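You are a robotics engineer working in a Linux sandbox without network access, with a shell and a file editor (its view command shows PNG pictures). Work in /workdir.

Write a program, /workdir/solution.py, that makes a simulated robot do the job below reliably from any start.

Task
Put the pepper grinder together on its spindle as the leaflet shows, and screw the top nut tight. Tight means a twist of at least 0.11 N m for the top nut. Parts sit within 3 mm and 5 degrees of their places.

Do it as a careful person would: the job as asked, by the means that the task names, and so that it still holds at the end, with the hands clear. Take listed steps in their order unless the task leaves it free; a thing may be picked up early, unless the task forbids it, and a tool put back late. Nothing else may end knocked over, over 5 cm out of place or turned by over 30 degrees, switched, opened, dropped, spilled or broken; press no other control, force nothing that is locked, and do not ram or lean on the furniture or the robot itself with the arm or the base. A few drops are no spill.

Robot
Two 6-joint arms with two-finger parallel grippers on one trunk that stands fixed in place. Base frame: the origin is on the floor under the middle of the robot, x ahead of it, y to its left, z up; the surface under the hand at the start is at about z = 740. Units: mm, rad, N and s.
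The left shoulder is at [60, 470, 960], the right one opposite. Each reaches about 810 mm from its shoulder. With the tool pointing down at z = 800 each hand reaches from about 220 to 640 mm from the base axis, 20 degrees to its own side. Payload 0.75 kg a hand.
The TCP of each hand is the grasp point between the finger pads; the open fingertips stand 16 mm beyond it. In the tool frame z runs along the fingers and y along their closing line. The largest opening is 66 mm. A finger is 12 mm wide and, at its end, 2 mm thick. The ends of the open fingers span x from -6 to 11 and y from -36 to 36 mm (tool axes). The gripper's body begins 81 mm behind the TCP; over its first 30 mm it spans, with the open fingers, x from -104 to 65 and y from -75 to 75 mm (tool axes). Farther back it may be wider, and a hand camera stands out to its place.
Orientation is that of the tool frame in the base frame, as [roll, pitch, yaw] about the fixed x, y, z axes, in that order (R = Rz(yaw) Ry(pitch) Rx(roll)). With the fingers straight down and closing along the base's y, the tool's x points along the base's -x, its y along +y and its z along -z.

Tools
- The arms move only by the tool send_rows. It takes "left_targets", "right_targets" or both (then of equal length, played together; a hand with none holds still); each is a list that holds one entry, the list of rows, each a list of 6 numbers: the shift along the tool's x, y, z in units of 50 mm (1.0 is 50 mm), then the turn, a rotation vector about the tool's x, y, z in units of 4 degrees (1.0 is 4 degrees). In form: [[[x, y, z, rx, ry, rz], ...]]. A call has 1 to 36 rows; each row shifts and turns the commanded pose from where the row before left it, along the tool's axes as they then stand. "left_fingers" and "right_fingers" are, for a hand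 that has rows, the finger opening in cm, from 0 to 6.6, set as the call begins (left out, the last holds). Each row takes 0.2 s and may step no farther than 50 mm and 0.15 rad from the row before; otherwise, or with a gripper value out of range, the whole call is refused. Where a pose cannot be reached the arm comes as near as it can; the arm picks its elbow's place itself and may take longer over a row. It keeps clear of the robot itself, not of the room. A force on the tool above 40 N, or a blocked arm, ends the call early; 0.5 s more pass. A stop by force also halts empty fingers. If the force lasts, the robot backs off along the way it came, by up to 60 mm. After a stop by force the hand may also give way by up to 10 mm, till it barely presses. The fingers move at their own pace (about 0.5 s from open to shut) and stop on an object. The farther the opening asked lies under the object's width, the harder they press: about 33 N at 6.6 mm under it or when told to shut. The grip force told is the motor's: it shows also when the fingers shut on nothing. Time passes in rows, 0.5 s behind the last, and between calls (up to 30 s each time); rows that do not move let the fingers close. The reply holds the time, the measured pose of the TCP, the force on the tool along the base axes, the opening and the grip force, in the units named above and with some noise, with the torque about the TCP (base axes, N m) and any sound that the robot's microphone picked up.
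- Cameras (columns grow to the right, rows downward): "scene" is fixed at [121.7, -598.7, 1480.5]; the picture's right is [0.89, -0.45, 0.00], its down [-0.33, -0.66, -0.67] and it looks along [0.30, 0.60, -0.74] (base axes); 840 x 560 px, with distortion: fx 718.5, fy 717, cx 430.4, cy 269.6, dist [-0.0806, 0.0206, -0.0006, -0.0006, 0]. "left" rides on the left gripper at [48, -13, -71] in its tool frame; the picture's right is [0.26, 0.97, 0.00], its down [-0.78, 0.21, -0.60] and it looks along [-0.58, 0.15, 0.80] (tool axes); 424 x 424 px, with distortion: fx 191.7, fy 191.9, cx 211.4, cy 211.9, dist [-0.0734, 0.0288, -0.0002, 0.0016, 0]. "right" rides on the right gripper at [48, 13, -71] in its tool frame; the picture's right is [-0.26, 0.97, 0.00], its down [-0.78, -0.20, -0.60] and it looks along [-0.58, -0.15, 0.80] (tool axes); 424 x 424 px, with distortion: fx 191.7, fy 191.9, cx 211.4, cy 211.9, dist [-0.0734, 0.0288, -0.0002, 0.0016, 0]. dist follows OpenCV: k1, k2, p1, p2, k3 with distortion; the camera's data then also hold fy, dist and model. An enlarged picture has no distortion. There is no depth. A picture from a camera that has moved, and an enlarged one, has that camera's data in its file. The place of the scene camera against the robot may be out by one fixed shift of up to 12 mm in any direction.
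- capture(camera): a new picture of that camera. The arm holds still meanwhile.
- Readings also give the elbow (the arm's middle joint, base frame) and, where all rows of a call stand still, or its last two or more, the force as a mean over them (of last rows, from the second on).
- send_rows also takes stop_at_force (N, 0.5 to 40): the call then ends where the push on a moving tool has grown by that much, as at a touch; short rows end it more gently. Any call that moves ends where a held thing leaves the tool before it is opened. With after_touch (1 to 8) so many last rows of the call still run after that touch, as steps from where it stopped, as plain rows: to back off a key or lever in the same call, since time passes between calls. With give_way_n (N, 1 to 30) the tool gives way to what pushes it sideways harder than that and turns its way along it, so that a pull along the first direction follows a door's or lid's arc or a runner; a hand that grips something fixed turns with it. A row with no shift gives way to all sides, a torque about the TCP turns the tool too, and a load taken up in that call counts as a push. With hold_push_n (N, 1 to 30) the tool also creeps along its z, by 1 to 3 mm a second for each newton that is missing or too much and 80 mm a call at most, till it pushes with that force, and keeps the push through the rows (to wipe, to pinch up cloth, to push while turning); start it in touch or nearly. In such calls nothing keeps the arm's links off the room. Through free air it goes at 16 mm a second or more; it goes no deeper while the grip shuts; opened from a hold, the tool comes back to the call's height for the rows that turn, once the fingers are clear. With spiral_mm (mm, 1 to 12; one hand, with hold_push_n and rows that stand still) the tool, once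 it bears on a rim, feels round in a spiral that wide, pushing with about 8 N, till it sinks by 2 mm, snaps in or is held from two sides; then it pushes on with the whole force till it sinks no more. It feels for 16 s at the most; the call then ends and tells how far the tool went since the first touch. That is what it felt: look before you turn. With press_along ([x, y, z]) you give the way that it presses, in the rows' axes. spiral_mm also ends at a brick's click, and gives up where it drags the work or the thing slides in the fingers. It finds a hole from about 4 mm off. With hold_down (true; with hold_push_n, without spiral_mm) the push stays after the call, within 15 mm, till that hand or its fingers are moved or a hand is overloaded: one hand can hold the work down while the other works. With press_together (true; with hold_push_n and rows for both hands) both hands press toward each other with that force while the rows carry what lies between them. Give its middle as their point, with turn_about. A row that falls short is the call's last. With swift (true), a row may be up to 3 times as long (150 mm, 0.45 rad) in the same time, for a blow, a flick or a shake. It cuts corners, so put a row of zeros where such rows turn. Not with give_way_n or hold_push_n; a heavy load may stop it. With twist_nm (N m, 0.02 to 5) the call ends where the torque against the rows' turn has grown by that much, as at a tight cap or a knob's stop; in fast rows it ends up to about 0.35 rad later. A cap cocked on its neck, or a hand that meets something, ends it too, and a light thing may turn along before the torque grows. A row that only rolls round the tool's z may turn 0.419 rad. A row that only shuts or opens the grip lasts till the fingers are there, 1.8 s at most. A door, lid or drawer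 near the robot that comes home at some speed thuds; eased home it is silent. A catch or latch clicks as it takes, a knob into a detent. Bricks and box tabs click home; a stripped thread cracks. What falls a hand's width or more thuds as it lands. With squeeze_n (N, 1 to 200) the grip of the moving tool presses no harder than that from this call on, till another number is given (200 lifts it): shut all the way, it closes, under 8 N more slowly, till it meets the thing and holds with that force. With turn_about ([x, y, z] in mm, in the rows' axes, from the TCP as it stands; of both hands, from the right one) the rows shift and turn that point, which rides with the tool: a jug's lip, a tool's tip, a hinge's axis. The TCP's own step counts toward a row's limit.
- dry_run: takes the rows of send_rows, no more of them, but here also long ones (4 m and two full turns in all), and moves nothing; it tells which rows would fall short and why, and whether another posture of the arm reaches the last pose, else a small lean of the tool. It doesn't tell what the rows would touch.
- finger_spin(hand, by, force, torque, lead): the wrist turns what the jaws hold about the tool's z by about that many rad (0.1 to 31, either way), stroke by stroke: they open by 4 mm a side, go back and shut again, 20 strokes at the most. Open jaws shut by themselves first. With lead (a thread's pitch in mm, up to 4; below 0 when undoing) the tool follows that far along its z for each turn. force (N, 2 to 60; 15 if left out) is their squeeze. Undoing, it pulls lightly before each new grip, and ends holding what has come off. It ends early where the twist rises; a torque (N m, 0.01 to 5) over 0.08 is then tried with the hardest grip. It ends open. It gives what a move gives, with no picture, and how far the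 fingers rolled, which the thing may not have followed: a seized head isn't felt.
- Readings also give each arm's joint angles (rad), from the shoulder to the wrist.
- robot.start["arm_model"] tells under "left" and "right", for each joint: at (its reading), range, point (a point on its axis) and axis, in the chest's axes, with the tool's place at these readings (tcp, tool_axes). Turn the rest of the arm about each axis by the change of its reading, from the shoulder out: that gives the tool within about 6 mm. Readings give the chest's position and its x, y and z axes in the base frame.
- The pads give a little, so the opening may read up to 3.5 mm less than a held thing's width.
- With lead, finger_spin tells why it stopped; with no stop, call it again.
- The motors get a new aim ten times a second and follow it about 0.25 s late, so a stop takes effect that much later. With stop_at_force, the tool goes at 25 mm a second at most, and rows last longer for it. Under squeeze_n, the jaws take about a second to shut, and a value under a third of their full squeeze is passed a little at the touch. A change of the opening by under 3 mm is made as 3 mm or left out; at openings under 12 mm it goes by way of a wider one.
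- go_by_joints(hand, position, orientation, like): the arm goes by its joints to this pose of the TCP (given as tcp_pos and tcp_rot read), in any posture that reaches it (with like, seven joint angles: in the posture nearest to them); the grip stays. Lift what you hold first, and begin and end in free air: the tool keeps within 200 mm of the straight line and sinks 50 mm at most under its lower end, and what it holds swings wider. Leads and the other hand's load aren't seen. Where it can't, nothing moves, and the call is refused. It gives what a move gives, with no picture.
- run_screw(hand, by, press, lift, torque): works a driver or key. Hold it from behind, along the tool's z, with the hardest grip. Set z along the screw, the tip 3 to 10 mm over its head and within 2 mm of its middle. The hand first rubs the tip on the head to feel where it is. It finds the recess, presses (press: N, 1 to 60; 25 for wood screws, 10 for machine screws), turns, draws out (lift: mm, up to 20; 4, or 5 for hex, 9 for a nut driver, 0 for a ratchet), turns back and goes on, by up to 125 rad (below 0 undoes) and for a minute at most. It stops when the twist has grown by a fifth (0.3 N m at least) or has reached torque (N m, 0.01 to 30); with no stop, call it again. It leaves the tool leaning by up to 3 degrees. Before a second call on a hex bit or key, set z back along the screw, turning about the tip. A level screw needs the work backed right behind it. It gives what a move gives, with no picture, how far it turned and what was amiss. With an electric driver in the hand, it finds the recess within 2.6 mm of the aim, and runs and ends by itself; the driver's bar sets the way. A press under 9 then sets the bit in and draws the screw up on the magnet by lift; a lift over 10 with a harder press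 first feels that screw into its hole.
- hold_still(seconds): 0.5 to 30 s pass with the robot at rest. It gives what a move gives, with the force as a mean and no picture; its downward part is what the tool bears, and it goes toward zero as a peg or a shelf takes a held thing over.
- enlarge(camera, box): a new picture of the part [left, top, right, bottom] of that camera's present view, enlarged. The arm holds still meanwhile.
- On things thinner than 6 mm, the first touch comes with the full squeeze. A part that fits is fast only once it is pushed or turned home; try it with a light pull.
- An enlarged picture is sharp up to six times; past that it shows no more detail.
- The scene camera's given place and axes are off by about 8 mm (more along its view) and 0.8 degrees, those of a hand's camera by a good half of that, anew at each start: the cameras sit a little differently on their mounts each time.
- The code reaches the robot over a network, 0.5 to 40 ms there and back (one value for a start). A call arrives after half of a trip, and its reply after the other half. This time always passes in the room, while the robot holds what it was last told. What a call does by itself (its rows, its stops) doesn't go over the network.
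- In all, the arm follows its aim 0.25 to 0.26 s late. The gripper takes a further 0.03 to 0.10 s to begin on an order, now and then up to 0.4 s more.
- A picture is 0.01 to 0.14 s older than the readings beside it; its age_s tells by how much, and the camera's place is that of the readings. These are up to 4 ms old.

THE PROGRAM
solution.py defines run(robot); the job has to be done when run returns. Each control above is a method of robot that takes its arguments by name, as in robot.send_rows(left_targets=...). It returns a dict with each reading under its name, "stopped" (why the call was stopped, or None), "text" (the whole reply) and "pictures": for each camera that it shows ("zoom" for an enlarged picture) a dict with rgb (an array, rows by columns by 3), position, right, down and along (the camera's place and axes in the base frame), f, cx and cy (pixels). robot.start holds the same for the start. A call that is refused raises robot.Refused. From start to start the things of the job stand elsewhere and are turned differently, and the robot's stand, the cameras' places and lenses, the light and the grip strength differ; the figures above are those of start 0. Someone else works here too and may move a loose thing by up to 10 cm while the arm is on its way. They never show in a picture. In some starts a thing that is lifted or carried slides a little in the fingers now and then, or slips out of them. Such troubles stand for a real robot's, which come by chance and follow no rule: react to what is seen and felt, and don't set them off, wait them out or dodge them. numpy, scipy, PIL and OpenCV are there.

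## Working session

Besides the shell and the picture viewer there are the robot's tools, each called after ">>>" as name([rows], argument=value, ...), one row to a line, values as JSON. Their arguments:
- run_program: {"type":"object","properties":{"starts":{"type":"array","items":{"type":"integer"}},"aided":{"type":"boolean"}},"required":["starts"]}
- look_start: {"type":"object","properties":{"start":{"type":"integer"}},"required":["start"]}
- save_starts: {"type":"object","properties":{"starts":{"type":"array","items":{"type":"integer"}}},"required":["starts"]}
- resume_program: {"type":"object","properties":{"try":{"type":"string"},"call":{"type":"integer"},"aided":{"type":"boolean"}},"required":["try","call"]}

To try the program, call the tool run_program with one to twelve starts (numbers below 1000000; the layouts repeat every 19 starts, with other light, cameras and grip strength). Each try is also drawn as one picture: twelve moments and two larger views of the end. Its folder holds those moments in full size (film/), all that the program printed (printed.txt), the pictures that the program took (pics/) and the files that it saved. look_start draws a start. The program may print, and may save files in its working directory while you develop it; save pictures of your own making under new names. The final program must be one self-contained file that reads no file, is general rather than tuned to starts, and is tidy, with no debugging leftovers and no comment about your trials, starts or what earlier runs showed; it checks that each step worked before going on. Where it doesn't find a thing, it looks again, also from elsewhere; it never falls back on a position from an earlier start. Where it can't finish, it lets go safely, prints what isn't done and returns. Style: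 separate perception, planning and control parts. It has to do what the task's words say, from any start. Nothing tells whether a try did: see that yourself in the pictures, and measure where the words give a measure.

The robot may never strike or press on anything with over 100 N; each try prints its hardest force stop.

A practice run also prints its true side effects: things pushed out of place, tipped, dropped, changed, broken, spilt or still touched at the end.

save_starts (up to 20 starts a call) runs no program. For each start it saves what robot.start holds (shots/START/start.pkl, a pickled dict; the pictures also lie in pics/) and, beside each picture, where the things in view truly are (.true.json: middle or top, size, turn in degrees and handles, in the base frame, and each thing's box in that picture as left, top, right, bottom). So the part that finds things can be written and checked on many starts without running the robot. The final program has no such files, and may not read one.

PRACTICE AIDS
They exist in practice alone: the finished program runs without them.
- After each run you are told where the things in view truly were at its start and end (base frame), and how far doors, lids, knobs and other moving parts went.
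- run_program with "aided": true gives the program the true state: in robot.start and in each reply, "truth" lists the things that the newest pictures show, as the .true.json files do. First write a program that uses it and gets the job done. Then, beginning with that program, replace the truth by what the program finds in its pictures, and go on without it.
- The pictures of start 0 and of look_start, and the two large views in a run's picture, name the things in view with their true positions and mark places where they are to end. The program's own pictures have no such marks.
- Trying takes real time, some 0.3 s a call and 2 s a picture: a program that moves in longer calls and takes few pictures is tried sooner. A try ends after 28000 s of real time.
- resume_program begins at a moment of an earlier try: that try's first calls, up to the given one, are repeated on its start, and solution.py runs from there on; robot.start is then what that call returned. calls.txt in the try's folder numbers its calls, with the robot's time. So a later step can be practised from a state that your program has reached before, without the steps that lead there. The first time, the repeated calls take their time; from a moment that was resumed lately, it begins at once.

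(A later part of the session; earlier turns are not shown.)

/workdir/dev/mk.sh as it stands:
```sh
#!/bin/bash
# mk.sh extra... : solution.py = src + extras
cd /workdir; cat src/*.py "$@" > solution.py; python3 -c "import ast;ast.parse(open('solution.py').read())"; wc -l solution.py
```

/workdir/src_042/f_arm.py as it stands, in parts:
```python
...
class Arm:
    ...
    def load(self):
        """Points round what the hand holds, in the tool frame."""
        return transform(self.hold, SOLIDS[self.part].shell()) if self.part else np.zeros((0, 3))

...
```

```bash
cd /workdir && cat src/c_see.py
```

```text
# ======================================================================================
# Perception: pictures, and shapes fitted to their edges
# ======================================================================================

EDGE_FLOOR = 0.04

Outline = namedtuple("Outline", "points pixels normals slopes weights share")
Fit = namedtuple("Fit", "place score")
Patch = namedtuple("Patch", "middle score")


class Picture:
    """One picture of a hand's camera. Points are given in the camera's frame."""

    def __init__(self, data):
        self.rgb = np.asarray(data["rgb"], np.float32)
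        self.size = np.array(self.rgb.shape[1::-1])
        self.focal = np.array([data["f"], data.get("fy", data["f"])])
        self.centre = np.array([data["cx"], data["cy"]])
        self.dist = np.array(data.get("dist", np.zeros(5)), float)
        axes = np.transpose([data["right"], data["down"], data["along"]])
        self.reported = pose(Rotation.from_matrix(axes).as_matrix(), data["position"])
        self.fields = {}

    def project(self, points):
        x, y = np.moveaxis(points[..., :2] / np.maximum(points[..., 2:], 1e-3), -1, 0)
        k1, k2, p1, p2 = self.dist[:4]
        square = np.minimum(x * x + y * y, 4.0)
        gain = 1 + k1 * square + k2 * square ** 2 + 2 * (p1 * y + p2 * x)
        return np.stack([x * gain + p2 * square, y * gain + p1 * square], -1) * self.focal + self.centre

    def rays(self, pixels):
        flat = np.asarray((pixels - self.centre) / self.focal, float).reshape(-1, 1, 2)
        flat = cv2.undistortPoints(flat, np.eye(3), self.dist).reshape(np.shape(pixels))
        return unit(np.concatenate([flat, np.ones(flat.shape[:-1] + (1,))], -1))

    def follow(self, points, tangents):
        """For points on edges: their pixels, the edges' normals, and how far each mm moves them along these."""
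        pixels = self.project(points)
        normals = unit(self.project(points + 0.05 * tangents) - pixels)[:, ::-1] * [1, -1]
        slopes = (self.project(points[:, None] + 0.01 * np.eye(3)) - pixels[:, None]) @ normals[..., None] / 0.01
        return pixels, normals, slopes[..., 0]

    def shows(self, pixels, border=2):
        return ((pixels >= border) & (pixels <= self.size - 1 - border)).all(-1)

    def at(self, image, pixels):
        column, row = np.moveaxis(np.clip(np.round(pixels), 0, self.size - 1).astype(int), -1, 0)
        return image[row, column]

    def sharpened(self, blur):
        """The picture without its shading, and with what is left of its contrast made stronger."""
        picture = copy.copy(self)
        detail = (self.rgb + 25) / (cv2.GaussianBlur(self.rgb, (0, 0), max(blur, 2.0)) + 25)
        picture.rgb, picture.fields = 150 * np.clip(detail, 0.5, 2) ** 2.5 - 25, {}
        return picture

    def edge_field(self, blur):
        """Strength (0 to 1) and doubled angle of the colour gradient, as complex numbers."""
        if blur not in self.fields:
            smooth = np.log(cv2.GaussianBlur(self.rgb, (0, 0), blur) + 25)
            slope = (np.gradient(smooth, axis=1) + 1j * np.gradient(smooth, axis=0)) * float(np.hypot(blur, 1))
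            self.fields[blur] = (slope ** 2).sum(-1) / ((np.abs(slope) ** 2).sum(-1) + EDGE_FLOOR ** 2)
        return self.fields[blur]

    def edges_across(self, pixels, normals, reach, blur):
        """Offsets and strengths (0 to 1) of the clearest edges along each normal."""
        smooth, step = cv2.GaussianBlur(self.rgb, (0, 0), blur), max(0.5, blur / 2)
        offsets = np.arange(-np.ceil(reach / step) - 2, np.ceil(reach / step) + 3) * step
        line = pixels[:, None] + offsets[:, None] * normals[:, None]
        aside = normals[:, None, ::-1] * [2 * blur, -2 * blur]
        colour = np.mean([cv2.remap(smooth, np.float32(line + k * aside), None, cv2.INTER_CUBIC,
                                    borderMode=cv2.BORDER_REPLICATE) for k in (-1, 0, 1)], 0)
        slope = np.linalg.norm(colour[:, 2:] - colour[:, :-2], axis=2) / (2 * step) * np.hypot(blur, 1)
        before, here, after = slope[:, :-2], slope[:, 1:-1], slope[:, 2:]
        bend = np.minimum(before - 2 * here + after, -1e-9)
        found = offsets[2:-2] + step * np.clip((before - after) / (2 * bend), -0.5, 0.5)
        contrast = (here / (colour[:, 2:-2].mean(2) + 25)) ** 2
        strength = np.where((here > before) & (here >= after), contrast / (contrast + EDGE_FLOOR ** 2), 0)
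        best = np.argsort(-strength, axis=1)[:, :5]
        return np.take_along_axis(found, best, 1), np.take_along_axis(strength, best, 1)


def outline(picture, solid, place, hidden):
    """The edges that the picture would show of the solid at this place, and their share of all."""
    scale = np.linalg.norm(transform(place, solid.middle)) / picture.focal[0]
    points, tangents, weights = solid.edges(inverse(place)[:3, 3], max(2 * scale, solid.radius / 12))
    points = transform(place, points)
    pixels, normals, slopes = picture.follow(points, tangents @ place[:3, :3].T)
    keep = picture.shows(pixels) & (points[:, 2] > 10) & ~hidden(points)
    share = np.average(keep, weights=weights)
    return Outline(points[keep], pixels[keep], normals[keep], slopes[keep], weights[keep], share)


def slide(picture, solid, place, hidden, reach, scales=(1.0,)):
    """Move the place across the view by up to reach, and along it by the scales, to where its edges fit best."""
    seen = outline(picture, solid, place, hidden)
    if len(seen.points) < 8:
        return Fit(place, 0.0)
    middle = seen.points.mean(0)
    pixel = picture.project(middle)
    span = reach * picture.focal[0] / np.linalg.norm(middle)
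    step = max(1, int(span / 14))
    steps = np.arange(-np.ceil(span / step), np.ceil(span / step) + 1) * step
    shifts = np.stack(np.meshgrid(steps, steps), -1).reshape(-1, 2)
    wanted = seen.weights * (seen.normals @ [1, -1j]) ** 2 / seen.weights.sum()
    field = picture.edge_field(0.7 * step)
    scores = np.array([(picture.at(field, pixel + (seen.pixels - pixel) / scale + shifts[:, None]) @ wanted).real
                       for scale in scales]) - 0.05 * (shifts ** 2).sum(1) / span ** 2
    scale, shift = np.unravel_index(scores.argmax(), scores.shape)
    moved = picture.rays(pixel + shifts[shift]) * np.linalg.norm(middle) * scales[scale]
    return Fit(shifted(place, moved - middle), scores.max())


def refine(picture, solid, place, hidden, depth, tilt):
    """Settle the solid on the edges. depth and tilt (a number, or a matrix by axes) tell how far these may be out."""
    pivot = solid.middle
    sight = unit(transform(place, pivot))
    along = np.outer(sight, sight)
    prior = np.zeros((6, 6))
    prior[:3, :3] = along / depth ** 2 + (np.eye(3) - along) / 20 ** 2
    prior[3:, 3:] = np.linalg.matrix_power(np.dot(tilt, np.eye(3)), -2)
    moved, score = np.zeros(6), 0.0
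    for widths in ((2.0, 1.4, 1.0), (1.0, 0.7, 0.5)):
        middle, seen = transform(place, pivot), outline(picture, solid, place, hidden)
        if len(seen.points) < 8:
            return Fit(place, 0.0)
        coarse = max(1.0, 0.25 * picture.focal[0] / np.linalg.norm(middle) * widths[0] / 2)
        offsets, strengths = picture.edges_across(seen.pixels, seen.normals, 3 * widths[0] * coarse, 0.6 * coarse)
        slopes = np.c_[seen.slopes, np.cross(seen.points - middle, seen.slopes)] / coarse
        offsets, weights = offsets / coarse, seen.weights
        step = np.zeros(6)
        for width in np.repeat(widths, 3):
            misses = offsets - (slopes @ step)[:, None]
            match = strengths * np.exp(-0.5 * (misses / width) ** 2)
            total = match.sum(1) + 1e-9
            pull = 0.25 * weights * total / (total + 0.25) * np.sqrt(strengths.max(1)) / width ** 2
            information = (slopes.T * pull) @ slopes + prior
            drive = slopes.T @ (pull * (match * misses).sum(1) / total) - prior @ (moved + step)
            step += np.linalg.solve(information, drive)
        score = np.average(match.max(1), weights=weights) * min(1.0, seen.share / 0.35)
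        rotation = turn(step[3:]) @ place[:3, :3]
        place, moved = pose(rotation, middle + step[:3] - rotation @ pivot), moved + step
    return Fit(place, score)


def fit_closely(zoom, solid, place, hidden, depth, tilt, spread=1.5):
    """Fit a solid in an enlarged picture, starting from distances up to spread times depth off.

    The nut mirrors the table, so that its outline is faint beside the blurred shine on its top. Sharpening
    brings the outline out, but also the grain of the wood, for which its score is marked down.
    """
    distance, mirror = np.linalg.norm(transform(place, solid.middle)), solid is SOLIDS["nut"]
    if mirror:
        zoom = zoom.sharpened(0.7 * zoom.focal[0] / distance)
    shares = np.linspace(-1, 1, 5)
    starts = [slide(zoom, solid, place, hidden, 3, [1 + share * spread * depth / distance]) for share in shares]
    fits = [refine(zoom, solid, start.place, hidden, depth, tilt) for start in starts]
    fit = fits[np.argmax([fit.score for fit in fits] - 0.03 * shares ** 2)]
    return fit._replace(score=fit.score ** 1.4) if mirror else fit


# ======================================================================================
# Perception: finding parts on the table by their colours
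# ======================================================================================

def colour_classes(picture):
    """Each pixel's class, judged against the wood of the table."""
    red, green, blue = np.moveaxis(np.log(cv2.GaussianBlur(picture.rgb, (0, 0), 0.6) + 12), -1, 0)
    warm, hue, light = red - blue, red - green - 0.43 * (red - blue), (red + green + blue) / 3
    wood = (warm > 0.25) & (warm < 0.55) & (np.abs(hue) < 0.07) & (light > 4.45)
    if wood.mean() < 0.01:
        return np.full(warm.shape, DARK)
    warm, hue, light = (feature - np.median(feature[wood]) for feature in (warm, hue, light))
    return np.select([(hue < -0.06) & (warm > 0), (hue > 0.03) & (warm > -0.25) & (light < -0.2),
                      (warm < -0.13) & (light < -0.35), warm < -0.13, light < -0.25],
                     [BRASS, BROWN, DARK, PALE, SHADE], WOOD)


def colour_matches(picture, classes, camera, solid, colours, rest, hidden, where, count):
    """The patches of its colours that best fit the solid, if it rests in the pose rest but elsewhere."""
    patch = np.isin(classes, colours)
    stride = 1 if solid.radius < 9 else 2
    pixels = np.argwhere(patch[::stride, ::stride])[:, ::-1] * stride
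    if not len(pixels):
        return []
    sights = picture.rays(pixels)
    rays = sights @ camera[:3, :3].T
    axis = rest[:3, 2]
    ranges = (transform(rest, solid.middle)[2] - camera[2, 3]) / np.minimum(rays[:, 2], -1e-3)
    middles = camera[:3, 3] + rays * ranges[:, None]
    keep = (rays[:, 2] < -0.3) & where(middles) & ~hidden(sights * ranges[:, None])
    rays, ranges, middles = rays[keep], ranges[keep], middles[keep]
    across = unit(np.cross(rays, axis + 1e-6))[:, None]
    angle = np.arange(12)[:, None] * np.pi / 6
    outward = across * np.cos(angle) + np.cross(across, rays[:, None]) * np.sin(angle)
    rise = outward @ axis
    radial = outward - rise[..., None] * axis
    heights = solid.z - solid.height / 2
    corner = (np.linalg.norm(radial, axis=-1)[..., None] * solid.r + rise[..., None] * heights).argmax(-1)
    rim = unit(radial) * solid.r[corner][..., None] + axis * heights[corner][..., None]
    margin = outward * (2.0 * ranges / picture.focal[0])[:, None, None]
    inner, outer, core = (picture.project(transform(inverse(camera), middles[:, None] + offset))
                          for offset in (0.72 * rim, 1.15 * rim + margin, 0.35 * rim))
    filled = 0.7 * picture.at(patch, inner).mean(1) + 0.3 * picture.at(patch, core).mean(1)
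    around = picture.at(classes, outer)
    free = (0.5 * ~np.isin(around, np.setdiff1d(colours, SHADE)) + 0.5 * (around <= SHADE)).mean(1)
    scores = filled * free ** 2 * picture.shows(inner).all(1)
    found = []
    while len(found) < count and scores.max(initial=0) > 0.25:
        best = scores.argmax()
        found.append(Patch(middles[best], scores[best]))
        scores[np.linalg.norm(middles - middles[best], axis=1) < 1.5 * solid.radius + 5] = 0
    return found


def within_work_area(points):
    return (points[..., 0] > 150) & (points[..., 0] < 720) & (np.abs(points[..., 1]) < 540)


# ======================================================================================
# Perception: the fingers in the picture
# ======================================================================================

FINGER_OUTLINE = np.array([(20.0, 28.3, -44.6), (7.2, 1.2, 18.8), (-3.0, 0.8, 17.7), (-29.2, 7.8, -56.4)])


def finger_corners(mount, opening):
    """The corners of both fingers' outlines in the camera's frame."""
    finger = FINGER_OUTLINE + [0, opening / 2, 0]
    return transform(inverse(mount), np.array([finger * [1, -1, 1], finger]))


def finger_shadow(mount, opening, margin):
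    """A test for the points, in the camera's frame, that lie in line with a finger or within margin of it."""
    corners = finger_corners(mount, opening)
    normals = unit(np.cross(corners[:, :-1], corners[:, 1:]))
    normals *= np.sign(normals @ corners.mean(1)[..., None])
    return lambda points: (unit(points) @ normals.transpose(0, 2, 1) > -margin).all(-1).any(0)


def find_tcp(pictures, mount, opening):
    """Where the fingers' outlines put the TCP in the camera's frame. The changing background averages out."""
    picture = copy.copy(pictures[0])
    picture.rgb = np.mean([each.rgb for each in pictures], 0)
    corners = finger_corners(mount, opening)
    spans = np.array([(0.5, 0.97), (0.25, 0.75), (0.03, 0.5)])
    shares = np.linspace(*spans.T, 10)[:, None, :, None]
    points = (corners[:, :-1] + shares * np.diff(corners, axis=1)).reshape(-1, 3)
    tangents = np.tile(unit(np.diff(corners, axis=1)).reshape(-1, 3), (10, 1))
    shift = np.zeros(3)
    for width in (5, 4, 3, 2, 1.5, 1, 0.7, 0.7):
        pixels, normals, slopes = picture.follow(points + shift, tangents)
        offsets, strengths = picture.edges_across(pixels, normals, 3 * width, 0.6)
        match = strengths ** 4 * np.exp(-0.5 * (offsets / width) ** 2)
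        information = (slopes.T * match.sum(1)) @ slopes + 0.1 * np.eye(3)
        shift += np.linalg.solve(information, slopes.T @ (match * offsets).sum(1))
    return inverse(mount)[:3, 3] + shift
```

```bash
cd /workdir && dev/mk.sh dev/dbg.py && rm -rf src_043 && cp -r src src_043
```

```text
2388 solution.py
```

>>> run_program(starts=[40,41,42,43,44,45,46,47], aided=true)

```text
start 40: the program ran to its end; ended at 799 s after 762 calls; force stops 0; side effects: none; picture: runs/043_start40/film.png
truly, at the start (base frame, mm): pepper grinder foot middle [340.0, 161.0, 823.0], turned -146.0 degrees; cone burr middle [486.0, 37.0, 749.0], turned -58.0 degrees; ring burr middle [481.0, -183.0, 748.0], turned 147.0 degrees; spindle bush middle [462.0, 176.0, 752.0], turned -172.0 degrees; pepper grinder barrel middle [448.0, 417.0, 787.0], turned 173.0 degrees; spindle guide middle [392.0, -183.0, 747.0], turned -132.0 degrees; pepper grinder head middle [497.0, 320.0, 756.0], turned 5.0 degrees; brass collar middle [535.0, -28.0, 744.0], turned -61.0 degrees; top nut middle [532.0, 136.0, 750.0], turned 123.0 degrees; leaflet middle [674.0, -15.0, 873.0], turned -90.0 degrees; leaflet middle [666.0, 410.0, 873.0], turned 90.0 degrees
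truly, at the end (base frame, mm): pepper grinder foot middle [374.0, 45.0, 823.0], turned -151.0 degrees; pepper grinder barrel middle [375.0, 45.0, 801.0], turned 173.0 degrees; spindle guide middle [375.0, 45.0, 849.0], turned -174.0 degrees; pepper grinder head middle [375.0, 45.0, 873.0], turned 22.0 degrees; brass collar middle [375.0, 45.0, 893.0], turned -33.0 degrees; top nut middle [374.0, 45.0, 907.0], turned -64.0 degrees
Setback: the fingers did not get hold of the top nut
The grinder is together and its top nut is tight.

start 41: the program ran to its end; ended at 810 s after 755 calls; force stops 0; side effects: none; picture: runs/043_start41/film.png
truly, at the start (base frame, mm): pepper grinder foot middle [451.0, -107.0, 823.0], turned 143.0 degrees; cone burr middle [337.0, -277.0, 749.0], turned -127.0 degrees; ring burr middle [452.0, 137.0, 748.0], turned -158.0 degrees; spindle bush middle [345.0, -21.0, 752.0], turned -116.0 degrees; pepper grinder barrel middle [332.0, 124.0, 787.0], turned -81.0 degrees; spindle guide middle [342.0, -117.0, 747.0], turned 50.0 degrees; pepper grinder head middle [408.0, 24.0, 756.0], turned 157.0 degrees; brass collar middle [479.0, -4.0, 744.0], turned 5.0 degrees; top nut middle [428.0, -315.0, 750.0], turned -94.0 degrees; leaflet middle [674.0, -115.0, 873.0], turned -90.0 degrees; leaflet middle [666.0, 310.0, 873.0], turned 90.0 degrees
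truly, at the end (base frame, mm): pepper grinder foot middle [423.0, -77.0, 823.0], turned 36.0 degrees; pepper grinder barrel middle [423.0, -77.0, 801.0], turned -117.0 degrees; spindle guide middle [423.0, -76.0, 849.0], turned 103.0 degrees; pepper grinder head middle [423.0, -76.0, 873.0], turned -108.0 degrees; brass collar middle [423.0, -76.0, 893.0], turned 14.0 degrees; top nut middle [423.0, -77.0, 907.0], turned 167.0 degrees
Setback: the left hand was stopped on its way
Setback: the head slipped out of the fingers
The grinder is together and its top nut is tight.

start 42: the program ran to its end; ended at 766 s after 742 calls; force stops 0; side effects: none; picture: runs/043_start42/film.png
truly, at the start (base frame, mm): pepper grinder foot middle [413.0, -79.0, 823.0], turned -168.0 degrees; cone burr middle [349.0, 215.0, 749.0], turned -23.0 degrees; ring burr middle [523.0, 2.0, 748.0], turned 78.0 degrees; spindle bush middle [309.0, -21.0, 752.0], turned 127.0 degrees; pepper grinder barrel middle [373.0, 120.0, 787.0], turned 156.0 degrees; spindle guide middle [421.0, -225.0, 747.0], turned 1.0 degrees; pepper grinder head middle [484.0, 193.0, 756.0], turned 66.0 degrees; brass collar middle [388.0, -3.0, 744.0], turned 85.0 degrees; top nut middle [423.0, 41.0, 750.0], turned -64.0 degrees
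truly, at the end (base frame, mm): pepper grinder foot middle [413.0, -80.0, 823.0], turned 174.0 degrees; pepper grinder barrel middle [412.0, -80.0, 801.0], turned 72.0 degrees; spindle guide middle [412.0, -80.0, 849.0], turned 89.0 degrees; pepper grinder head middle [412.0, -80.0, 873.0], turned -21.0 degrees; brass collar middle [412.0, -81.0, 893.0], turned 33.0 degrees; top nut middle [413.0, -80.0, 907.0], turned 172.0 degrees
Setback: the right hand was stopped on its way
Setback: the barrel slipped out of the fingers
The grinder is together and its top nut is tight.

start 43: the program ran to its end; ended at 709 s after 685 calls; force stops 0; side effects: none; picture: runs/043_start43/film.png
truly, at the start (base frame, mm): pepper grinder foot middle [476.0, -84.0, 823.0], turned 37.0 degrees; cone burr middle [307.0, 53.0, 749.0], turned 55.0 degrees; ring burr middle [390.0, -54.0, 748.0], turned -144.0 degrees; spindle bush middle [445.0, 101.0, 752.0], turned -66.0 degrees; pepper grinder barrel middle [399.0, 20.0, 787.0], turned -18.0 degrees; spindle guide middle [502.0, -241.0, 747.0], turned 34.0 degrees; pepper grinder head middle [364.0, 158.0, 756.0], turned 125.0 degrees; brass collar middle [381.0, -119.0, 744.0], turned 158.0 degrees; top nut middle [391.0, -325.0, 750.0], turned -14.0 degrees; leaflet middle [674.0, -115.0, 873.0], turned -90.0 degrees
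truly, at the end (base frame, mm): pepper grinder foot middle [324.0, -17.0, 823.0], turned 50.0 degrees; pepper grinder barrel middle [324.0, -16.0, 801.0], turned 16.0 degrees; spindle guide middle [325.0, -17.0, 849.0], turned 99.0 degrees; pepper grinder head middle [325.0, -17.0, 873.0], turned 41.0 degrees; brass collar middle [325.0, -17.0, 893.0], turned 85.0 degrees; top nut middle [324.0, -17.0, 907.0], turned -13.0 degrees
Setback: the top nut sits askew in the fingers
The grinder is together and its top nut is tight.

start 44: the program ran to its end; ended at 724 s after 711 calls; force stops 0; side effects: none; picture: runs/043_start44/film.png
truly, at the start (base frame, mm): pepper grinder foot middle [410.0, -124.0, 823.0], turned 58.0 degrees; cone burr middle [481.0, 39.0, 749.0], turned 88.0 degrees; ring burr middle [425.0, -204.0, 748.0], turned 172.0 degrees; spindle bush middle [392.0, 3.0, 752.0], turned 57.0 degrees; pepper grinder barrel middle [428.0, 124.0, 787.0], turned 63.0 degrees; spindle guide middle [313.0, -176.0, 747.0], turned -150.0 degrees; pepper grinder head middle [384.0, 265.0, 756.0], turned -160.0 degrees; brass collar middle [481.0, -112.0, 744.0], turned 150.0 degrees; top nut middle [487.0, -34.0, 750.0], turned 3.0 degrees; leaflet middle [674.0, -65.0, 873.0], turned -90.0 degrees; leaflet middle [666.0, 360.0, 873.0], turned 90.0 degrees
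truly, at the end (base frame, mm): pepper grinder foot middle [380.0, 64.0, 823.0], turned 21.0 degrees; pepper grinder barrel middle [381.0, 64.0, 801.0], turned 87.0 degrees; spindle guide middle [380.0, 64.0, 849.0], turned 154.0 degrees; pepper grinder head middle [380.0, 64.0, 873.0], turned 125.0 degrees; brass collar middle [380.0, 64.0, 893.0], turned 125.0 degrees; top nut middle [380.0, 64.0, 907.0], turned 49.0 degrees
The grinder is together and its top nut is tight.

start 45: the program ran to its end; ended at 682 s after 668 calls; force stops 0; side effects: none; picture: runs/043_start45/film.png
truly, at the start (base frame, mm): pepper grinder foot middle [414.0, -36.0, 823.0], turned 120.0 degrees; cone burr middle [489.0, 191.0, 749.0], turned 134.0 degrees; ring burr middle [316.0, 152.0, 748.0], turned 153.0 degrees; spindle bush middle [342.0, -88.0, 752.0], turned -90.0 degrees; pepper grinder barrel middle [390.0, 106.0, 787.0], turned 91.0 degrees; spindle guide middle [380.0, -157.0, 747.0], turned -102.0 degrees; pepper grinder head middle [409.0, 329.0, 756.0], turned -63.0 degrees; brass collar middle [294.0, 227.0, 744.0], turned -113.0 degrees; top nut middle [411.0, 175.0, 750.0], turned 163.0 degrees; leaflet middle [616.0, 410.0, 873.0], turned 90.0 degrees; leaflet middle [624.0, -15.0, 873.0], turned -90.0 degrees
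truly, at the end (base frame, mm): pepper grinder foot middle [356.0, 42.0, 823.0], turned 128.0 degrees; pepper grinder barrel middle [356.0, 43.0, 801.0], turned 112.0 degrees; spindle guide middle [356.0, 42.0, 849.0], turned -35.0 degrees; pepper grinder head middle [356.0, 42.0, 873.0], turned -41.0 degrees; brass collar middle [357.0, 42.0, 893.0], turned 173.0 degrees; top nut middle [356.0, 42.0, 907.0], turned 113.0 degrees; leaflet middle [616.0, 410.0, 873.0], turned 90.0 degrees
The grinder is together and its top nut is tight.

start 46: the program ran to its end; ended at 711 s after 709 calls; force stops 0; side effects: none; picture: runs/043_start46/film.png
truly, at the start (base frame, mm): pepper grinder foot middle [479.0, -49.0, 823.0], turned -157.0 degrees; cone burr middle [585.0, 183.0, 749.0], turned -98.0 degrees; ring burr middle [395.0, -37.0, 748.0], turned -1.0 degrees; spindle bush middle [360.0, 209.0, 752.0], turned 137.0 degrees; pepper grinder barrel middle [490.0, 92.0, 787.0], turned -8.0 degrees; spindle guide middle [581.0, 28.0, 747.0], turned -109.0 degrees; pepper grinder head middle [490.0, 226.0, 756.0], turned 40.0 degrees; brass collar middle [486.0, -237.0, 744.0], turned 26.0 degrees; top nut middle [454.0, -126.0, 750.0], turned -88.0 degrees; leaflet middle [716.0, 360.0, 873.0], turned 90.0 degrees; leaflet middle [724.0, -65.0, 873.0], turned -90.0 degrees
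truly, at the end (base frame, mm): pepper grinder foot middle [409.0, 79.0, 823.0], turned -130.0 degrees; pepper grinder barrel middle [410.0, 79.0, 801.0], turned 53.0 degrees; spindle guide middle [409.0, 79.0, 849.0], turned -179.0 degrees; pepper grinder head middle [409.0, 78.0, 873.0], turned 64.0 degrees; brass collar middle [409.0, 78.0, 893.0], turned 116.0 degrees; top nut middle [409.0, 79.0, 907.0], turned -78.0 degrees
The grinder is together and its top nut is tight.

start 47: the program ran to its end; ended at 814 s after 752 calls; force stops 0; side effects: none; picture: runs/043_start47/film.png
truly, at the start (base frame, mm): pepper grinder foot middle [511.0, -172.0, 823.0], turned -173.0 degrees; cone burr middle [530.0, -29.0, 749.0], turned 23.0 degrees; ring burr middle [405.0, 95.0, 748.0], turned 121.0 degrees; spindle bush middle [417.0, 28.0, 752.0], turned -90.0 degrees; pepper grinder barrel middle [490.0, 49.0, 787.0], turned -141.0 degrees; spindle guide middle [390.0, -242.0, 747.0], turned 31.0 degrees; pepper grinder head middle [549.0, 176.0, 756.0], turned -153.0 degrees; brass collar middle [490.0, -255.0, 744.0], turned -111.0 degrees; top nut middle [450.0, -75.0, 750.0], turned 41.0 degrees; leaflet middle [724.0, -165.0, 873.0], turned -90.0 degrees
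truly, at the end (base frame, mm): pepper grinder foot middle [394.0, -130.0, 823.0], turned -170.0 degrees; pepper grinder barrel middle [394.0, -130.0, 801.0], turned 86.0 degrees; spindle guide middle [394.0, -131.0, 849.0], turned 8.0 degrees; pepper grinder head middle [394.0, -131.0, 873.0], turned -154.0 degrees; brass collar middle [394.0, -131.0, 893.0], turned -30.0 degrees; top nut middle [394.0, -130.0, 907.0], turned 50.0 degrees
Setback: the right hand was stopped on its way
Setback: the barrel slipped out of the fingers
Setback: the right hand has no clear way
Setback: the barrel is not where it was
The grinder is together and its top nut is tight.
```

```bash
cd /workdir; grep -n -B12 -A50 "PRINT Setback: the right hand was stopped" runs/043_start47/out.txt | cut -c1-190
```

```text
212-305       r take rows 4 [493.59  49.23 830.83] miss [ 1.   -2.34 -1.25] [-0.2  0.2 -0.2] F [ 0. -0.  4.] op 66.1
213-306       r settle rows 5 [493.7   51.35 824.93] miss [ 1.05 -0.16  0.85] [ 0.3 -0.3  0.1] F [2. 2. 4.] op 66.1
214-307       r settle rows 5 [492.06  50.2  821.01] miss [-0.59 -1.31 -3.08] [-0.3  0.2  0.1] F [-4. -6.  4.] op 66.1
215-308       r settle rows 5 [490.43  50.93 821.  ] miss [-2.22 -0.58 -3.08] [-0.5  0.5  0.1] F [ -6. -10.   4.] op 66.1
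216-309       r settle rows 5 [492.25  52.07 823.09] miss [-0.4   0.56 -1.  ] [ 0.   0.  -0.5] F [-1. -1.  2.] op 66.1
217-310       r take rows 2 [492.48  52.96 823.21] miss [-0.18  1.44 -0.87] [ 0.3 -0.1 -0.3] F [ -9. -10.   3.] op 49.6
218-311       r pick rows 6 [488.16  48.69 836.39] miss [ -4.49  -2.82 -27.69] [-1.6  1.5 -0.2] F [ 2.  1. -8.] op 49.6
219-313     locate measure_hold barrel 0.62 [487.82  47.27 798.9 ] d [ 0.9   0.73 -0.23] tilt 1.3
220-313     hold [2.11 0.02 2.1 ] [-34.04   0.49]
221-313 PICKED barrel right tilt 35 yaw 50 grip at [2.11 0.02 2.1 ] axis [-0.56  0.01 -0.83] ([485.0, 45.0, 801.0], 1)
222-314    STOPPED send_rows stopped in row 10 (right hand): the held thing left the tool; the commanded pose is now the measured one
223-314       r go rows 20 [ 475.06 -121.01  905.79] miss [  97.33   47.78 -107.84] [-0.8  0.6  0.6] F [-3. -4. -0.] op 0.0
224:314 PRINT Setback: the right hand was stopped on its way
225-314 SNAP barrel
226-314 PRINT Setback: the barrel slipped out of the fingers
227-314 SNAP barrel
228-315       r find rows 5 [ 473.12 -121.62  946.52] miss [ -1.95  -0.61 -13.48] [-1.   1.1  0.2] F [ 1.  1. -7.] op 0.0
229-316       r go rows 11 [ 428.74 -157.73  953.44] miss [-0.36  1.85 -6.56] [-0.4  0.2  0.3] F [ 5.  4. -4.] op 65.8
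230-318   CAND barrel 0.54 [554. -82. 767.] lean 91 head -9; ([551.0, -85.0, 766.0], 90)
231-319     locate locate_threaded barrel 0.18 [ 397.55 -131.38  802.5 ] d [ 0.39 -2.64  1.  ] tilt 0.0
232-319     locate locate_threaded barrel 0.18 [ 397.53 -131.31  802.51] d [-0.02  0.08  0.01] tilt 0.1
233-320     locate locate_threaded barrel 0.22 [ 401.07 -134.92  803.34] d [ 0.38 -1.5  -0.24] tilt 0.5
234-320     locate locate_threaded barrel 0.22 [ 397.57 -129.72  797.37] d [ 0.41  1.07 -3.2 ] tilt 0.6
235-321     locate locate_threaded barrel 0.21 [ 400.67 -142.27  823.11] d [-1.   -0.58  3.15] tilt 0.3
236-321 SEAT barrel 0.18 [ 0.41 -2.66  1.01] ([551.0, -85.0, 766.0], 90) ([394.0, -133.0, 823.0], 0)
237-321     locate find barrel 0.17 [ 397.54 -131.25  802.22] d [ 0.38 -2.51  0.72] tilt 0.1
238-321       true ('foot', 394, -133, 823, -164, 0) ('nut', 450, -75, 750, 41, 0)
239-322     locate find base 0.74 [ 398.02 -130.2   747.77] d [ 0.86 -1.45 -1.73] tilt 0.2
240-322       true ('foot', 394, -133, 823, -164, 0) ('nut', 450, -75, 750, 41, 0)
241-322     locate locate_threaded barrel 0.18 [ 397.55 -131.33  802.37] d [-0.49 -1.11  2.6 ] tilt 0.1
242-322     locate locate_threaded barrel 0.18 [ 397.54 -131.37  802.64] d [-0.01 -0.03  0.27] tilt 0.0
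243-322     locate locate_threaded barrel 0.19 [ 400.77 -136.33  801.85] d [0.12 0.09 0.96] tilt 0.4
244-322     locate locate_threaded barrel 0.21 [ 401.86 -136.    803.01] d [ 0.31 -1.56  1.12] tilt 0.2
245-322     locate locate_threaded barrel 0.16 [ 398.06 -131.11  799.77] d [-0.14 -0.04  0.27] tilt 0.4
246-322 SEAT barrel 0.18 [-0.46 -1.19  2.87] ([551.0, -85.0, 766.0], 90) ([394.0, -133.0, 823.0], 0)
247-323       r find rows 3 [ 428.72 -158.23  955.45] miss [-0.38  1.35 -4.55] [-0.3  0.2  0.1] F [ 4.  4. -3.] op 65.8
248-324       r go rows 4 [ 460.22 -114.    961.82] miss [-1.01 -0.57  1.82] [ 0.2 -0.2  0.2] F [-11. -11.  -4.] op 65.8
249-326   CAND barrel 0.56 [554. -83. 767.] lean 91 head -9; ([551.0, -85.0, 766.0], 90)
250-326 FOUND barrel [  0.99  -0.16  -0.02 507.17 -75.26 767.61] ([551.0, -85.0, 766.0], 90)
251-326 RIGHTING barrel right tilt -20 yaw 171 bank -15 at [585. -89. 768.] 18.4
252-327       r go rows 3 [ 460.61 -113.5   962.11] miss [-0.62 -0.08  2.11] [ 0.1 -0.2  0.2] F [-4. -5. -2.] op 65.8
253-327 PRINT Setback: the right hand has no clear way
254-327 SNAP barrel
255-327 RIGHTING barrel right tilt 20 yaw -9 bank 30 at [588. -93. 774.] 18.7
256-328       r go rows 16 [ 581.85 -117.56  824.28] miss [-1.92  2.71  2.45] [ 0.4 -0.1 -0.1] F [-15.  -8.   2.] op 65.8
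257-330     locate look_at barrel 0.13 [548.88 -84.6  768.41] d [-5.16 -1.71  1.62] tilt 1.4
258-330 PRINT Setback: the barrel is not where it was
259-330 SNAP barrel
260-331       r find rows 10 [ 534.39 -116.22  950.34] miss [ 2.54  1.34 -9.66] [-0.1  0.8  0.1] F [14. 10. -2.] op 65.8
261-332       r go rows 20 [ 497.66 -133.93  953.72] miss [ 0.91  0.42 -6.28] [-0.1  0.8 -0.2] F [16. 10.  2.] op 65.8
262-334   CAND barrel 0.61 [535.  -3. 767.] lean 91 head -53; ([532.0, -5.0, 766.0], 90)
263-335     locate locate_threaded barrel 0.23 [ 400.49 -132.29  800.75] d [ 2.45 -2.07  0.98] tilt 0.1
264-336     locate locate_threaded barrel 0.23 [ 400.06 -132.33  799.62] d [-0.43 -0.04 -1.13] tilt 0.4
265-337     locate locate_threaded barrel 0.19 [ 402.39 -135.73  800.91] d [ 0.18  0.53 -0.25] tilt 0.5
266-338     locate locate_threaded barrel 0.20 [ 404.11 -133.98  802.81] d [ 0.4  -0.68  0.38] tilt 0.4
267-339     locate locate_threaded barrel 0.21 [ 409.07 -144.17  817.72] d [ 0.68 -0.2   0.62] tilt 0.5
268-339 SEAT barrel 0.23 [ 2.16 -1.93 -0.16] ([532.0, -5.0, 766.0], 90) ([394.0, -133.0, 823.0], 0)
269-340     locate find barrel 0.21 [ 399.36 -132.14  796.38] d [ 1.32 -1.92 -3.39] tilt 0.2
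270-340       true ('foot', 394, -133, 823, -164, 0) ('nut', 450, -75, 750, 41, 0)
271-341     locate find base 0.76 [ 398.14 -130.08  747.94] d [0.1  0.14 0.17] tilt 0.2
272-341       true ('foot', 394, -133, 823, -164, 0) ('nut', 450, -75, 750, 41, 0)
273-341     locate locate_threaded barrel 0.23 [ 400.48 -132.27  800.72] d [ 2.31 -2.17  0.78] tilt 0.1
274-342     locate locate_threaded barrel 0.22 [ 400.2  -132.23  799.26] d [-0.27  0.04 -1.47] tilt 0.5
```

```bash
cd /workdir && grep -n -B22 -A6 "PRINT Setback" runs/043_start43/out.txt | cut -c1-190; echo; grep -n -B14 -A8 "PRINT Setback" runs/043_start40/out.txt | cut -c1-190
```

```text
404-447       r let_go rows 2 [329.84 -22.04 910.53] miss [ 1.4  -0.84 -0.97] [-0.  -0.4 -0.1] F [1. 1. 3.] op 39.4
405-448       r let_go rows 4 [327.62 -24.75 938.72] miss [ -0.82  -3.55 -18.28] [-1.7  0.7 -0.1] F [ 2.  2. -6.] op 39.4
406-450     locate locate_threaded collar 0.70 [329.76 -17.85 893.09] d [0.   0.52 0.09] tilt 0.2
407-450     locate locate_threaded collar 0.72 [329.74 -17.88 893.1 ] d [-0.02 -0.03  0.01] tilt 0.3
408-450 SEAT collar 0.72 [-0.03  0.45  0.1 ] ([325.0, -19.0, 893.0], 0) ([325.0, -19.0, 823.0], 0)
409-450 SNAP nut
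410-451       r go rows 15 [ 396.76 -322.96  812.08] miss [1.85 1.94 4.08] [ 0.3 -0.6 -0.1] F [ 2. -0.  5.] op 39.4
411-453     locate look_at nut 0.65 [ 395.52 -324.33  751.62] d [0.62 0.57 1.62] tilt 0.1
412-454       r take rows 4 [ 394.14 -322.86  770.11] miss [-1.39  1.44 -0.5 ] [ 0.2  0.5 -0.1] F [-2.  0.  4.] op 39.4
413-455       r settle rows 5 [ 396.06 -323.56  762.79] miss [0.54 0.76 0.17] [ 0.1 -0.1  0.3] F [-0.  0.  5.] op 39.4
414-456       r settle rows 5 [ 396.24 -325.06  763.08] miss [ 0.71 -0.75  0.46] [-0.1 -0.3 -0. ] F [1. 1. 4.] op 39.4
415-457       r settle rows 5 [ 394.83 -325.64  762.26] miss [-0.69 -1.33 -0.36] [-0.3  0.   0. ] F [-0.  0.  4.] op 39.4
416-458       r settle rows 5 [ 394.54 -325.54  761.75] miss [-0.99 -1.23 -0.86] [-0.3  0.   0. ] F [-2. -0.  4.] op 39.4
417-459       r settle rows 5 [ 394.56 -324.65  761.77] miss [-0.97 -0.33 -0.85] [-0.   0.2 -0.1] F [-2. -1.  5.] op 39.4
418-460       r settle rows 5 [ 393.85 -324.83  761.35] miss [-1.67 -0.52 -1.26] [-0.1  0.4 -0.1] F [-6. -2.  5.] op 39.4
419-461       r settle rows 5 [ 396.37 -323.36  763.59] miss [0.84 0.96 0.98] [ 0.2 -0.1  0.1] F [-2.  0.  5.] op 39.4
420-462       r settle rows 5 [ 397.08 -323.58  762.6 ] miss [ 1.55  0.73 -0.02] [ 0.3 -0.2  0.3] F [-1. -1.  5.] op 39.4
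421-463       r take rows 2 [ 396.99 -323.58  762.29] miss [ 0.53  0.29 -0.31] [ 0.1 -0.  -0.1] F [-3. -2.  5.] op 19.6
422-464       r pick rows 6 [ 392.51 -326.09  792.9 ] miss [-3.94 -2.21 -9.7 ] [-0.4  1.1  0. ] F [ 2.  1. -8.] op 19.6
423-466     locate measure_hold nut 0.68 [ 390.42 -326.29  782.08] d [-0.23  0.31 -0.46] tilt 0.2
424-466     hold [ 1.77  0.37 13.14] [-0.12 -0.12]
425-466 PICKED nut right tilt 0 yaw 20 grip at [ 1.77  0.37 13.14] axis [-0. -0. -1.] ([385.0, -327.0, 781.0], 1)
426:466 PRINT Setback: the top nut sits askew in the fingers
427-466 SNAP nut
428-466 SETDOWN nut right tilt 0 yaw -10 bank -0 at [ 397. -325.  761.] lean 0
429-467       r go rows 8 [ 393.62 -324.49  794.53] miss [-3.55  0.49 -6.61] [0.1 0.9 0.4] F [ 3.  1. -7.] op 19.6
430-469     locate measure_hold nut 0.72 [ 392.   -323.6   783.77] d [-0.01 -0.02  0.02] tilt 0.1
431-469     hold [ 1.77  0.35 13.12] [-0.13 -0.18]
432-470       r set_down rows 3 [ 400.91 -322.92  779.61] miss [3.73 2.04 8.49] [ 0.5 -0.8 -0.7] F [-2. -2.  4.] op 19.6

456-509 SNAP nut
457-510       r go rows 16 [ 279.06 -452.35 1044.9 ] miss [-0.94 -2.35 -5.1 ] [1.2 0.5 0.3] F [ 1.  1. -4.] op 39.8
458-511       l go rows 14 [529.31 133.13 802.86] miss [ 0.06  4.25 -4.53] [ 0.2  0.7 -0.1] F [-8.  8.  4.] op 40.8
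459-513     locate look_at nut 0.60 [534.64 129.77 750.74] d [-1.11  0.89  0.74] tilt 0.0
460-514       l take rows 3 [530.5  128.66 771.23] miss [ 2.37 -1.12  2.12] [0.  0.2 0. ] F [-9.  7.  4.] op 40.8
461-515       l settle rows 5 [530.41 126.56 765.48] miss [ 2.28 -3.21  4.36] [-0.4 -0.7  0.3] F [ 2. -2.  4.] op 40.8
462-516       l settle rows 5 [526.23 127.73 759.72] miss [-1.9  -2.04 -1.4 ] [-0.1  0.  -0.5] F [-0.  0.  4.] op 40.8
463-517       l settle rows 5 [525.38 129.06 758.9 ] miss [-2.75 -0.71 -2.21] [ 0.1  0.2 -0.6] F [ 2. -2.  3.] op 40.8
464-518       l settle rows 5 [526.37 131.64 760.17] miss [-1.76  1.87 -0.94] [0.4 0.2 0.4] F [-1.  0.  3.] op 40.8
465-519       l settle rows 5 [526.97 130.86 760.51] miss [-1.17  1.09 -0.6 ] [ 0.1  0.2 -0.1] F [-7.  6.  4.] op 40.8
466-520       l settle rows 5 [527.24 130.84 760.31] miss [-0.89  1.07 -0.81] [ 0.1  0.1 -0.1] F [-7.  6.  6.] op 40.8
467-521       l settle rows 5 [527.48 130.86 760.81] miss [-0.65  1.09 -0.3 ] [ 0.2  0.2 -0.1] F [-10.   8.   5.] op 40.8
468-522       l settle rows 5 [529.87 131.51 761.33] miss [1.74 1.74 0.22] [-0.1 -0.   0.2] F [-8.  8.  5.] op 40.8
469-523       l take rows 3 [528.18 133.29 790.11] miss [  0.05   3.5  -18.  ] [0.9 0.7 0.1] F [ 1. -2. -8.] op 40.8
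470:523 PRINT Setback: the fingers did not get hold of the top nut
471-523 SNAP nut
472-524       l find rows 10 [528.79 131.63 939.28] miss [  0.66   1.85 -20.72] [ 1.3  1.7 -0.1] F [ 3. -1. -7.] op 40.8
473-525       l go rows 11 [489.16 168.47 946.3 ] miss [  0.48   0.14 -13.7 ] [ 0.6  1.4 -0.3] F [ 3. -2. -4.] op 65.8
474-528   CAND nut 0.72 [536. 129. 750.] lean 0 head 0; ([532.0, 136.0, 750.0], 0)
475-528 FOUND nut [  0.     0.     1.   536.06 128.91 740.  ] ([532.0, 136.0, 750.0], 0)
476-529       l go rows 8 [528.47 133.17 803.36] miss [-1.96  1.02 -4.02] [ 0.4  0.9 -0.4] F [-10.   7.   4.] op 40.8
477-531     locate look_at nut 0.65 [535.03 130.01 751.18] d [-1.03  1.11  1.18] tilt 0.0
478-532       l take rows 3 [534.4  130.68 775.13] miss [ 5.   -2.58  5.56] [-0.6 -0.5  0. ] F [ 2. -1.  5.] op 40.8
```

```bash
cd /workdir && sed -n 275,345p runs/043_start47/out.txt | grep -v "locate_threaded" | cut -c1-170; grep -h CPU runs/04[23]_*/out.txt | tr '\n' ';'
```

```text
345 SEAT barrel 0.22 [ 2.24 -1.84 -0.68] ([532.0, -5.0, 766.0], 90) ([394.0, -133.0, 823.0], 0)
346       r find rows 3 [ 496.87 -134.02  954.43] miss [ 0.12  0.33 -5.57] [-0.   0.7 -0.3] F [8. 5. 0.] op 65.8
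347       r go rows 9 [459.78  -4.3  961.68] miss [-0.38 -0.68  1.68] [ 0.1 -0.1 -0. ] F [-15. -20.  -5.] op 65.8
349   CAND barrel 0.36 [532.  -4. 767.] lean 91 head -53; ([532.0, -5.0, 766.0], 90)
349 SEAT barrel 0.00 [-0.  0.  0.] ([532.0, -5.0, 766.0], 90) ([394.0, -133.0, 823.0], 0)
349     locate find barrel 0.00 [ 398.16 -130.09  799.94] d [-0.  0.  0.] tilt 0.0
349       true ('foot', 394, -133, 823, -164, 0) ('nut', 450, -75, 750, 41, 0)
349     locate find base 0.00 [ 398.16 -130.09  747.94] d [-0.  0.  0.] tilt 0.0
349       true ('foot', 394, -133, 823, -164, 0) ('nut', 450, -75, 750, 41, 0)
350       r find rows 3 [459.77  -3.7  961.47] miss [-0.38 -0.08  1.47] [ 0.1 -0.1 -0. ] F [-10. -11.  -2.] op 65.8
351       r go rows 14 [ 282.   -448.67 1048.54] miss [ 2.    1.33 -1.46] [ 0.9 -0.5  0.4] F [8. 1. 3.] op 65.8
352       l go rows 6 [ 336.81  331.15 1028.09] miss [-3.19  1.15 -1.91] [-0.7  0.7  0.2] F [-6.  4. -3.] op 66.1
354   CAND barrel 0.60 [531.   3. 767.] lean 91 head -53; ([532.0, -5.0, 766.0], 90)
354 SEAT barrel 0.00 [-0. -0. -0.] ([532.0, -5.0, 766.0], 90) ([394.0, -133.0, 823.0], 0)
354     locate find barrel 0.00 [ 398.16 -130.09  799.94] d [-0. -0. -0.] tilt 0.0
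354       true ('foot', 394, -133, 823, -164, 0) ('nut', 450, -75, 750, 41, 0)
354     locate find base 0.00 [ 398.16 -130.09  747.94] d [-0. -0. -0.] tilt 0.0
354       true ('foot', 394, -133, 823, -164, 0) ('nut', 450, -75, 750, 41, 0)
355       l find rows 3 [ 337.42  330.68 1028.58] miss [-2.58  0.68 -1.42] [-0.7  0.5  0.2] F [-4.  3. -1.] op 66.1
356       l go rows 10 [455.81  80.09 961.81] miss [-0.17  0.71  1.81] [-0.4 -0.1  0. ] F [-13.  13.  -4.] op 66.1
358   CAND barrel 0.64 [534.  -1. 767.] lean 91 head -53; ([532.0, -5.0, 766.0], 90)
358 FOUND barrel [  0.6   -0.8   -0.02 505.41  36.47 767.61] ([532.0, -5.0, 766.0], 90)
358 RIGHTING barrel right tilt 20 yaw 127 bank -30 at [550. -31. 775.] 5.0
359       l go rows 12 [ 282.64  448.6  1047.65] miss [ 2.64 -1.4  -2.35] [-1.  -0.3 -0.1] F [ 8. -1.  2.] op 66.1
360       r go rows 29 [528.27 -43.58 830.45] miss [-0.09  4.4   7.41] [ 0.3 -0.5  0.3] F [3. 2. 5.] op 65.8
362     locate look_at barrel 0.71 [534.44  -2.51 764.98] d [ 0.31 -1.17 -1.81] tilt 1.6
363       r take rows 5 [544.01 -37.54 774.6 ] miss [-3.64 -2.85 -5.79] [-0.   0.8  0.2] F [-13. -10.   5.] op 65.8
364       r settle rows 5 [555.1  -32.76 772.29] miss [ 3.81 -0.89 -0.11] [-0.2 -0.4 -0.2] F [-17. -11.   4.] op 65.8
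365       r settle rows 5 [551.24 -31.32 772.79] miss [-0.06  0.54  0.4 ] [-0.1  0.1 -0.2] F [-15. -12.   4.] op 65.8
366       r take rows 2 [551.57 -30.55 772.5 ] miss [0.27 1.31 0.11] [ 0.2 -0.3  0. ] F [6. 4. 2.] op 49.6
367       r pick rows 6 [547.12 -33.23 790.43] miss [ -4.18  -1.36 -21.96] [-1.   1.3  0.1] F [ 9.  7. -9.] op 49.6
369     locate measure_hold barrel 0.43 [528.55  -6.04 782.84] d [-1.86 -1.16 -0.32] tilt 1.1
369     locate measure_hold barrel 0.71 [529.02  -4.91 782.14] d [-0.77 -1.6   1.02] tilt 1.1
369     locate measure_hold barrel 0.58 [529.13  -4.18 781.44] d [-0.28 -0.89  0.88] tilt 1.1
369     locate measure_hold barrel 0.71 [529.02  -4.91 782.14] d [-0.77 -1.62  1.03] tilt 1.1
369     hold [3.84 0.37 8.57] [72.94 -6.25]
369 PICKED barrel right tilt 36 yaw 127 grip at [3.84 0.37 8.57] axis [ 0.96 -0.03 -0.29] ([527.0, -7.0, 784.0], 91)
369 SETDOWN barrel right tilt -56 yaw 179 bank -2 at [462.   4. 828.] lean 17
370       r go rows 31 [462.34   4.59 853.49] miss [ -0.12   1.08 -14.1 ] [-1.   0.4  0.4] F [ 8. 15. -8.] op 49.6
372     locate measure_hold barrel 0.76 [461.65   3.58 819.15] d [0.   0.02 0.01] tilt 0.0
372     hold [3.85 0.36 8.56] [72.93 -6.18]
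373       r set_down rows 2 [464.41   4.88 856.07] miss [ 1.95  1.37 18.49] [ 0.9 -0.7 -0.6] F [1. 2. 3.] op 49.6
374       r settle rows 5 [461.87   2.16 830.53] miss [-0.59 -1.34 -0.05] [0.2 0.  0. ] F [-3. -4.  5.] op 49.6
375       r set_down rows 3 [461.7    2.02 826.03] miss [-0.77 -1.49  0.45] [ 0.3 -0.1 -0. ] F [-2. -2.  4.] op 49.6
376       r let_go rows 2 [461.62   3.23 825.36] miss [-0.84 -0.28 -0.22] [0.5 0.  0.3] F [1. 2. 2.] op 65.5
377       r let_go rows 4 [459.9    1.58 864.91] miss [ -2.57  -1.93 -18.67] [-1.1  0.6  0.5] F [ 5.  8. -8.] op 65.5
378       r find rows 6 [460.86   4.62 942.94] miss [ -1.6    1.12 -17.06] [-1.5  0.9  0.4] F [ 1.  2. -7.] op 65.5
379       r go rows 33 [402.08 -35.63 949.9 ] miss [  1.09   0.94 -10.1 ] [-1.   0.6  0.1] F [13. 17.  1.] op 65.5
381   CAND barrel 0.69 [446.   4. 788.] lean 0 head 0; ([444.0, 1.0, 787.0], 0)
381 FOUND barrel [  0.     0.     1.   446.08   3.58 740.  ] ([444.0, 1.0, 787.0], 0)
381 SNAP barrel
382       r go rows 6 [444.59   4.47 875.02] miss [-2.03  0.24  1.52] [-0.6  0.1  0.3] F [-11. -14.   1.] op 65.5
384     locate look_at barrel 0.74 [446.54   3.56 785.86] d [ 0.46 -0.02 -1.64] tilt 0.6
385       r take rows 4 [449.19   7.39 838.35] miss [2.45 2.89 6.49] [ 0.9 -0.5 -0.3] F [1. 1. 5.] op 65.5
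386       r settle rows 5 [447.13   4.92 823.49] miss [ 0.34  0.46 -0.37] [0.  0.  0.1] F [2. 2. 4.] op 65.5
387       r take rows 2 [447.36   5.41 823.  ] miss [ 0.56  0.95 -0.86] [ 0.2 -0.1  0.4] F [ -8. -10.   4.] op 50.5
388       r pick rows 6 [442.98  -1.01 835.88] miss [ -3.81  -5.47 -27.98] [-1.8  1.6  0.4] F [ 1.  2. -8.] op 50.5
390     locate measure_hold barrel 0.53 [442.15  -1.84 798.57] d [ 1.54  2.14 -0.45] tilt 0.7
703 CPU 46.501013749 MB 362;655 CPU 47.932818397 MB 354;703 CPU 54.553612371 MB 372;655 CPU 50.359038864 MB 402;741 CPU 55.757054879 MB 376;691 CPU 50.370491839 MB 378;762 CPU 50.973996605 MB 369;755 CPU 57.612080768 MB 329;742 CPU 55.257987261 MB 340;685 CPU 45.524558332 MB 336;711 CPU 51.394107294 MB 350;668 CPU 47.398750596 MB 390;709 CPU 48.253538134 MB 360;752 CPU 104.299105321 MB 361;
```

```bash
cd /workdir && python3 - <<'E'
import pickle
for run,name in (('042_start31','brass collar'),('042_start39','spindle guide'),('043_start47','pepper grinder barrel')):
    D=pickle.load(open(f'runs/{run}/log.pkl','rb')); last=None
    for i,l in enumerate(D['log']):
        for t in l['r'].get('truth',[]) or []:
            if t['name']==name:
                s=(tuple(t['centre']),t['yaw'],t['tilt'])
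                if s!=last and s[0][2]<770: print(run,i+1,l['name'],s,l['r'].get('time_s'))
                last=s
E
```

```text
042_start31 1 send_rows ((384.0, -174.0, 744.0), -34.0, 0) 0.8
042_start31 381 send_rows ((386.0, -175.0, 744.0), -33.0, 0) 403.0
042_start31 382 capture ((387.0, -178.0, 744.0), -33.0, 0) None
042_start31 383 enlarge ((400.0, -193.0, 744.0), -33.0, 0) None
042_start31 384 send_rows ((424.0, -224.0, 744.0), -33.0, 0) 404.4
042_start31 407 send_rows ((423.0, -224.0, 744.0), -32.0, 0) 437.7
042_start39 1 send_rows ((276.0, -190.0, 747.0), -118.0, 0) 0.9
042_start39 339 send_rows ((331.0, -191.0, 747.0), -121.0, 0) 321.1
042_start39 354 send_rows ((332.0, -190.0, 748.0), -120.0, 0) 339.7
043_start47 314 send_rows ((551.0, -85.0, 766.0), 81.0, 90) 270.8
043_start47 328 send_rows ((532.0, -5.0, 766.0), 37.0, 90) 303.8
043_start47 363 send_rows ((530.0, -6.0, 766.0), 37.0, 90) 364.8
043_start47 364 send_rows ((527.0, -8.0, 765.0), 37.0, 90) 366.3
043_start47 366 send_rows ((531.0, -4.0, 766.0), 40.0, 91) 369.4
```

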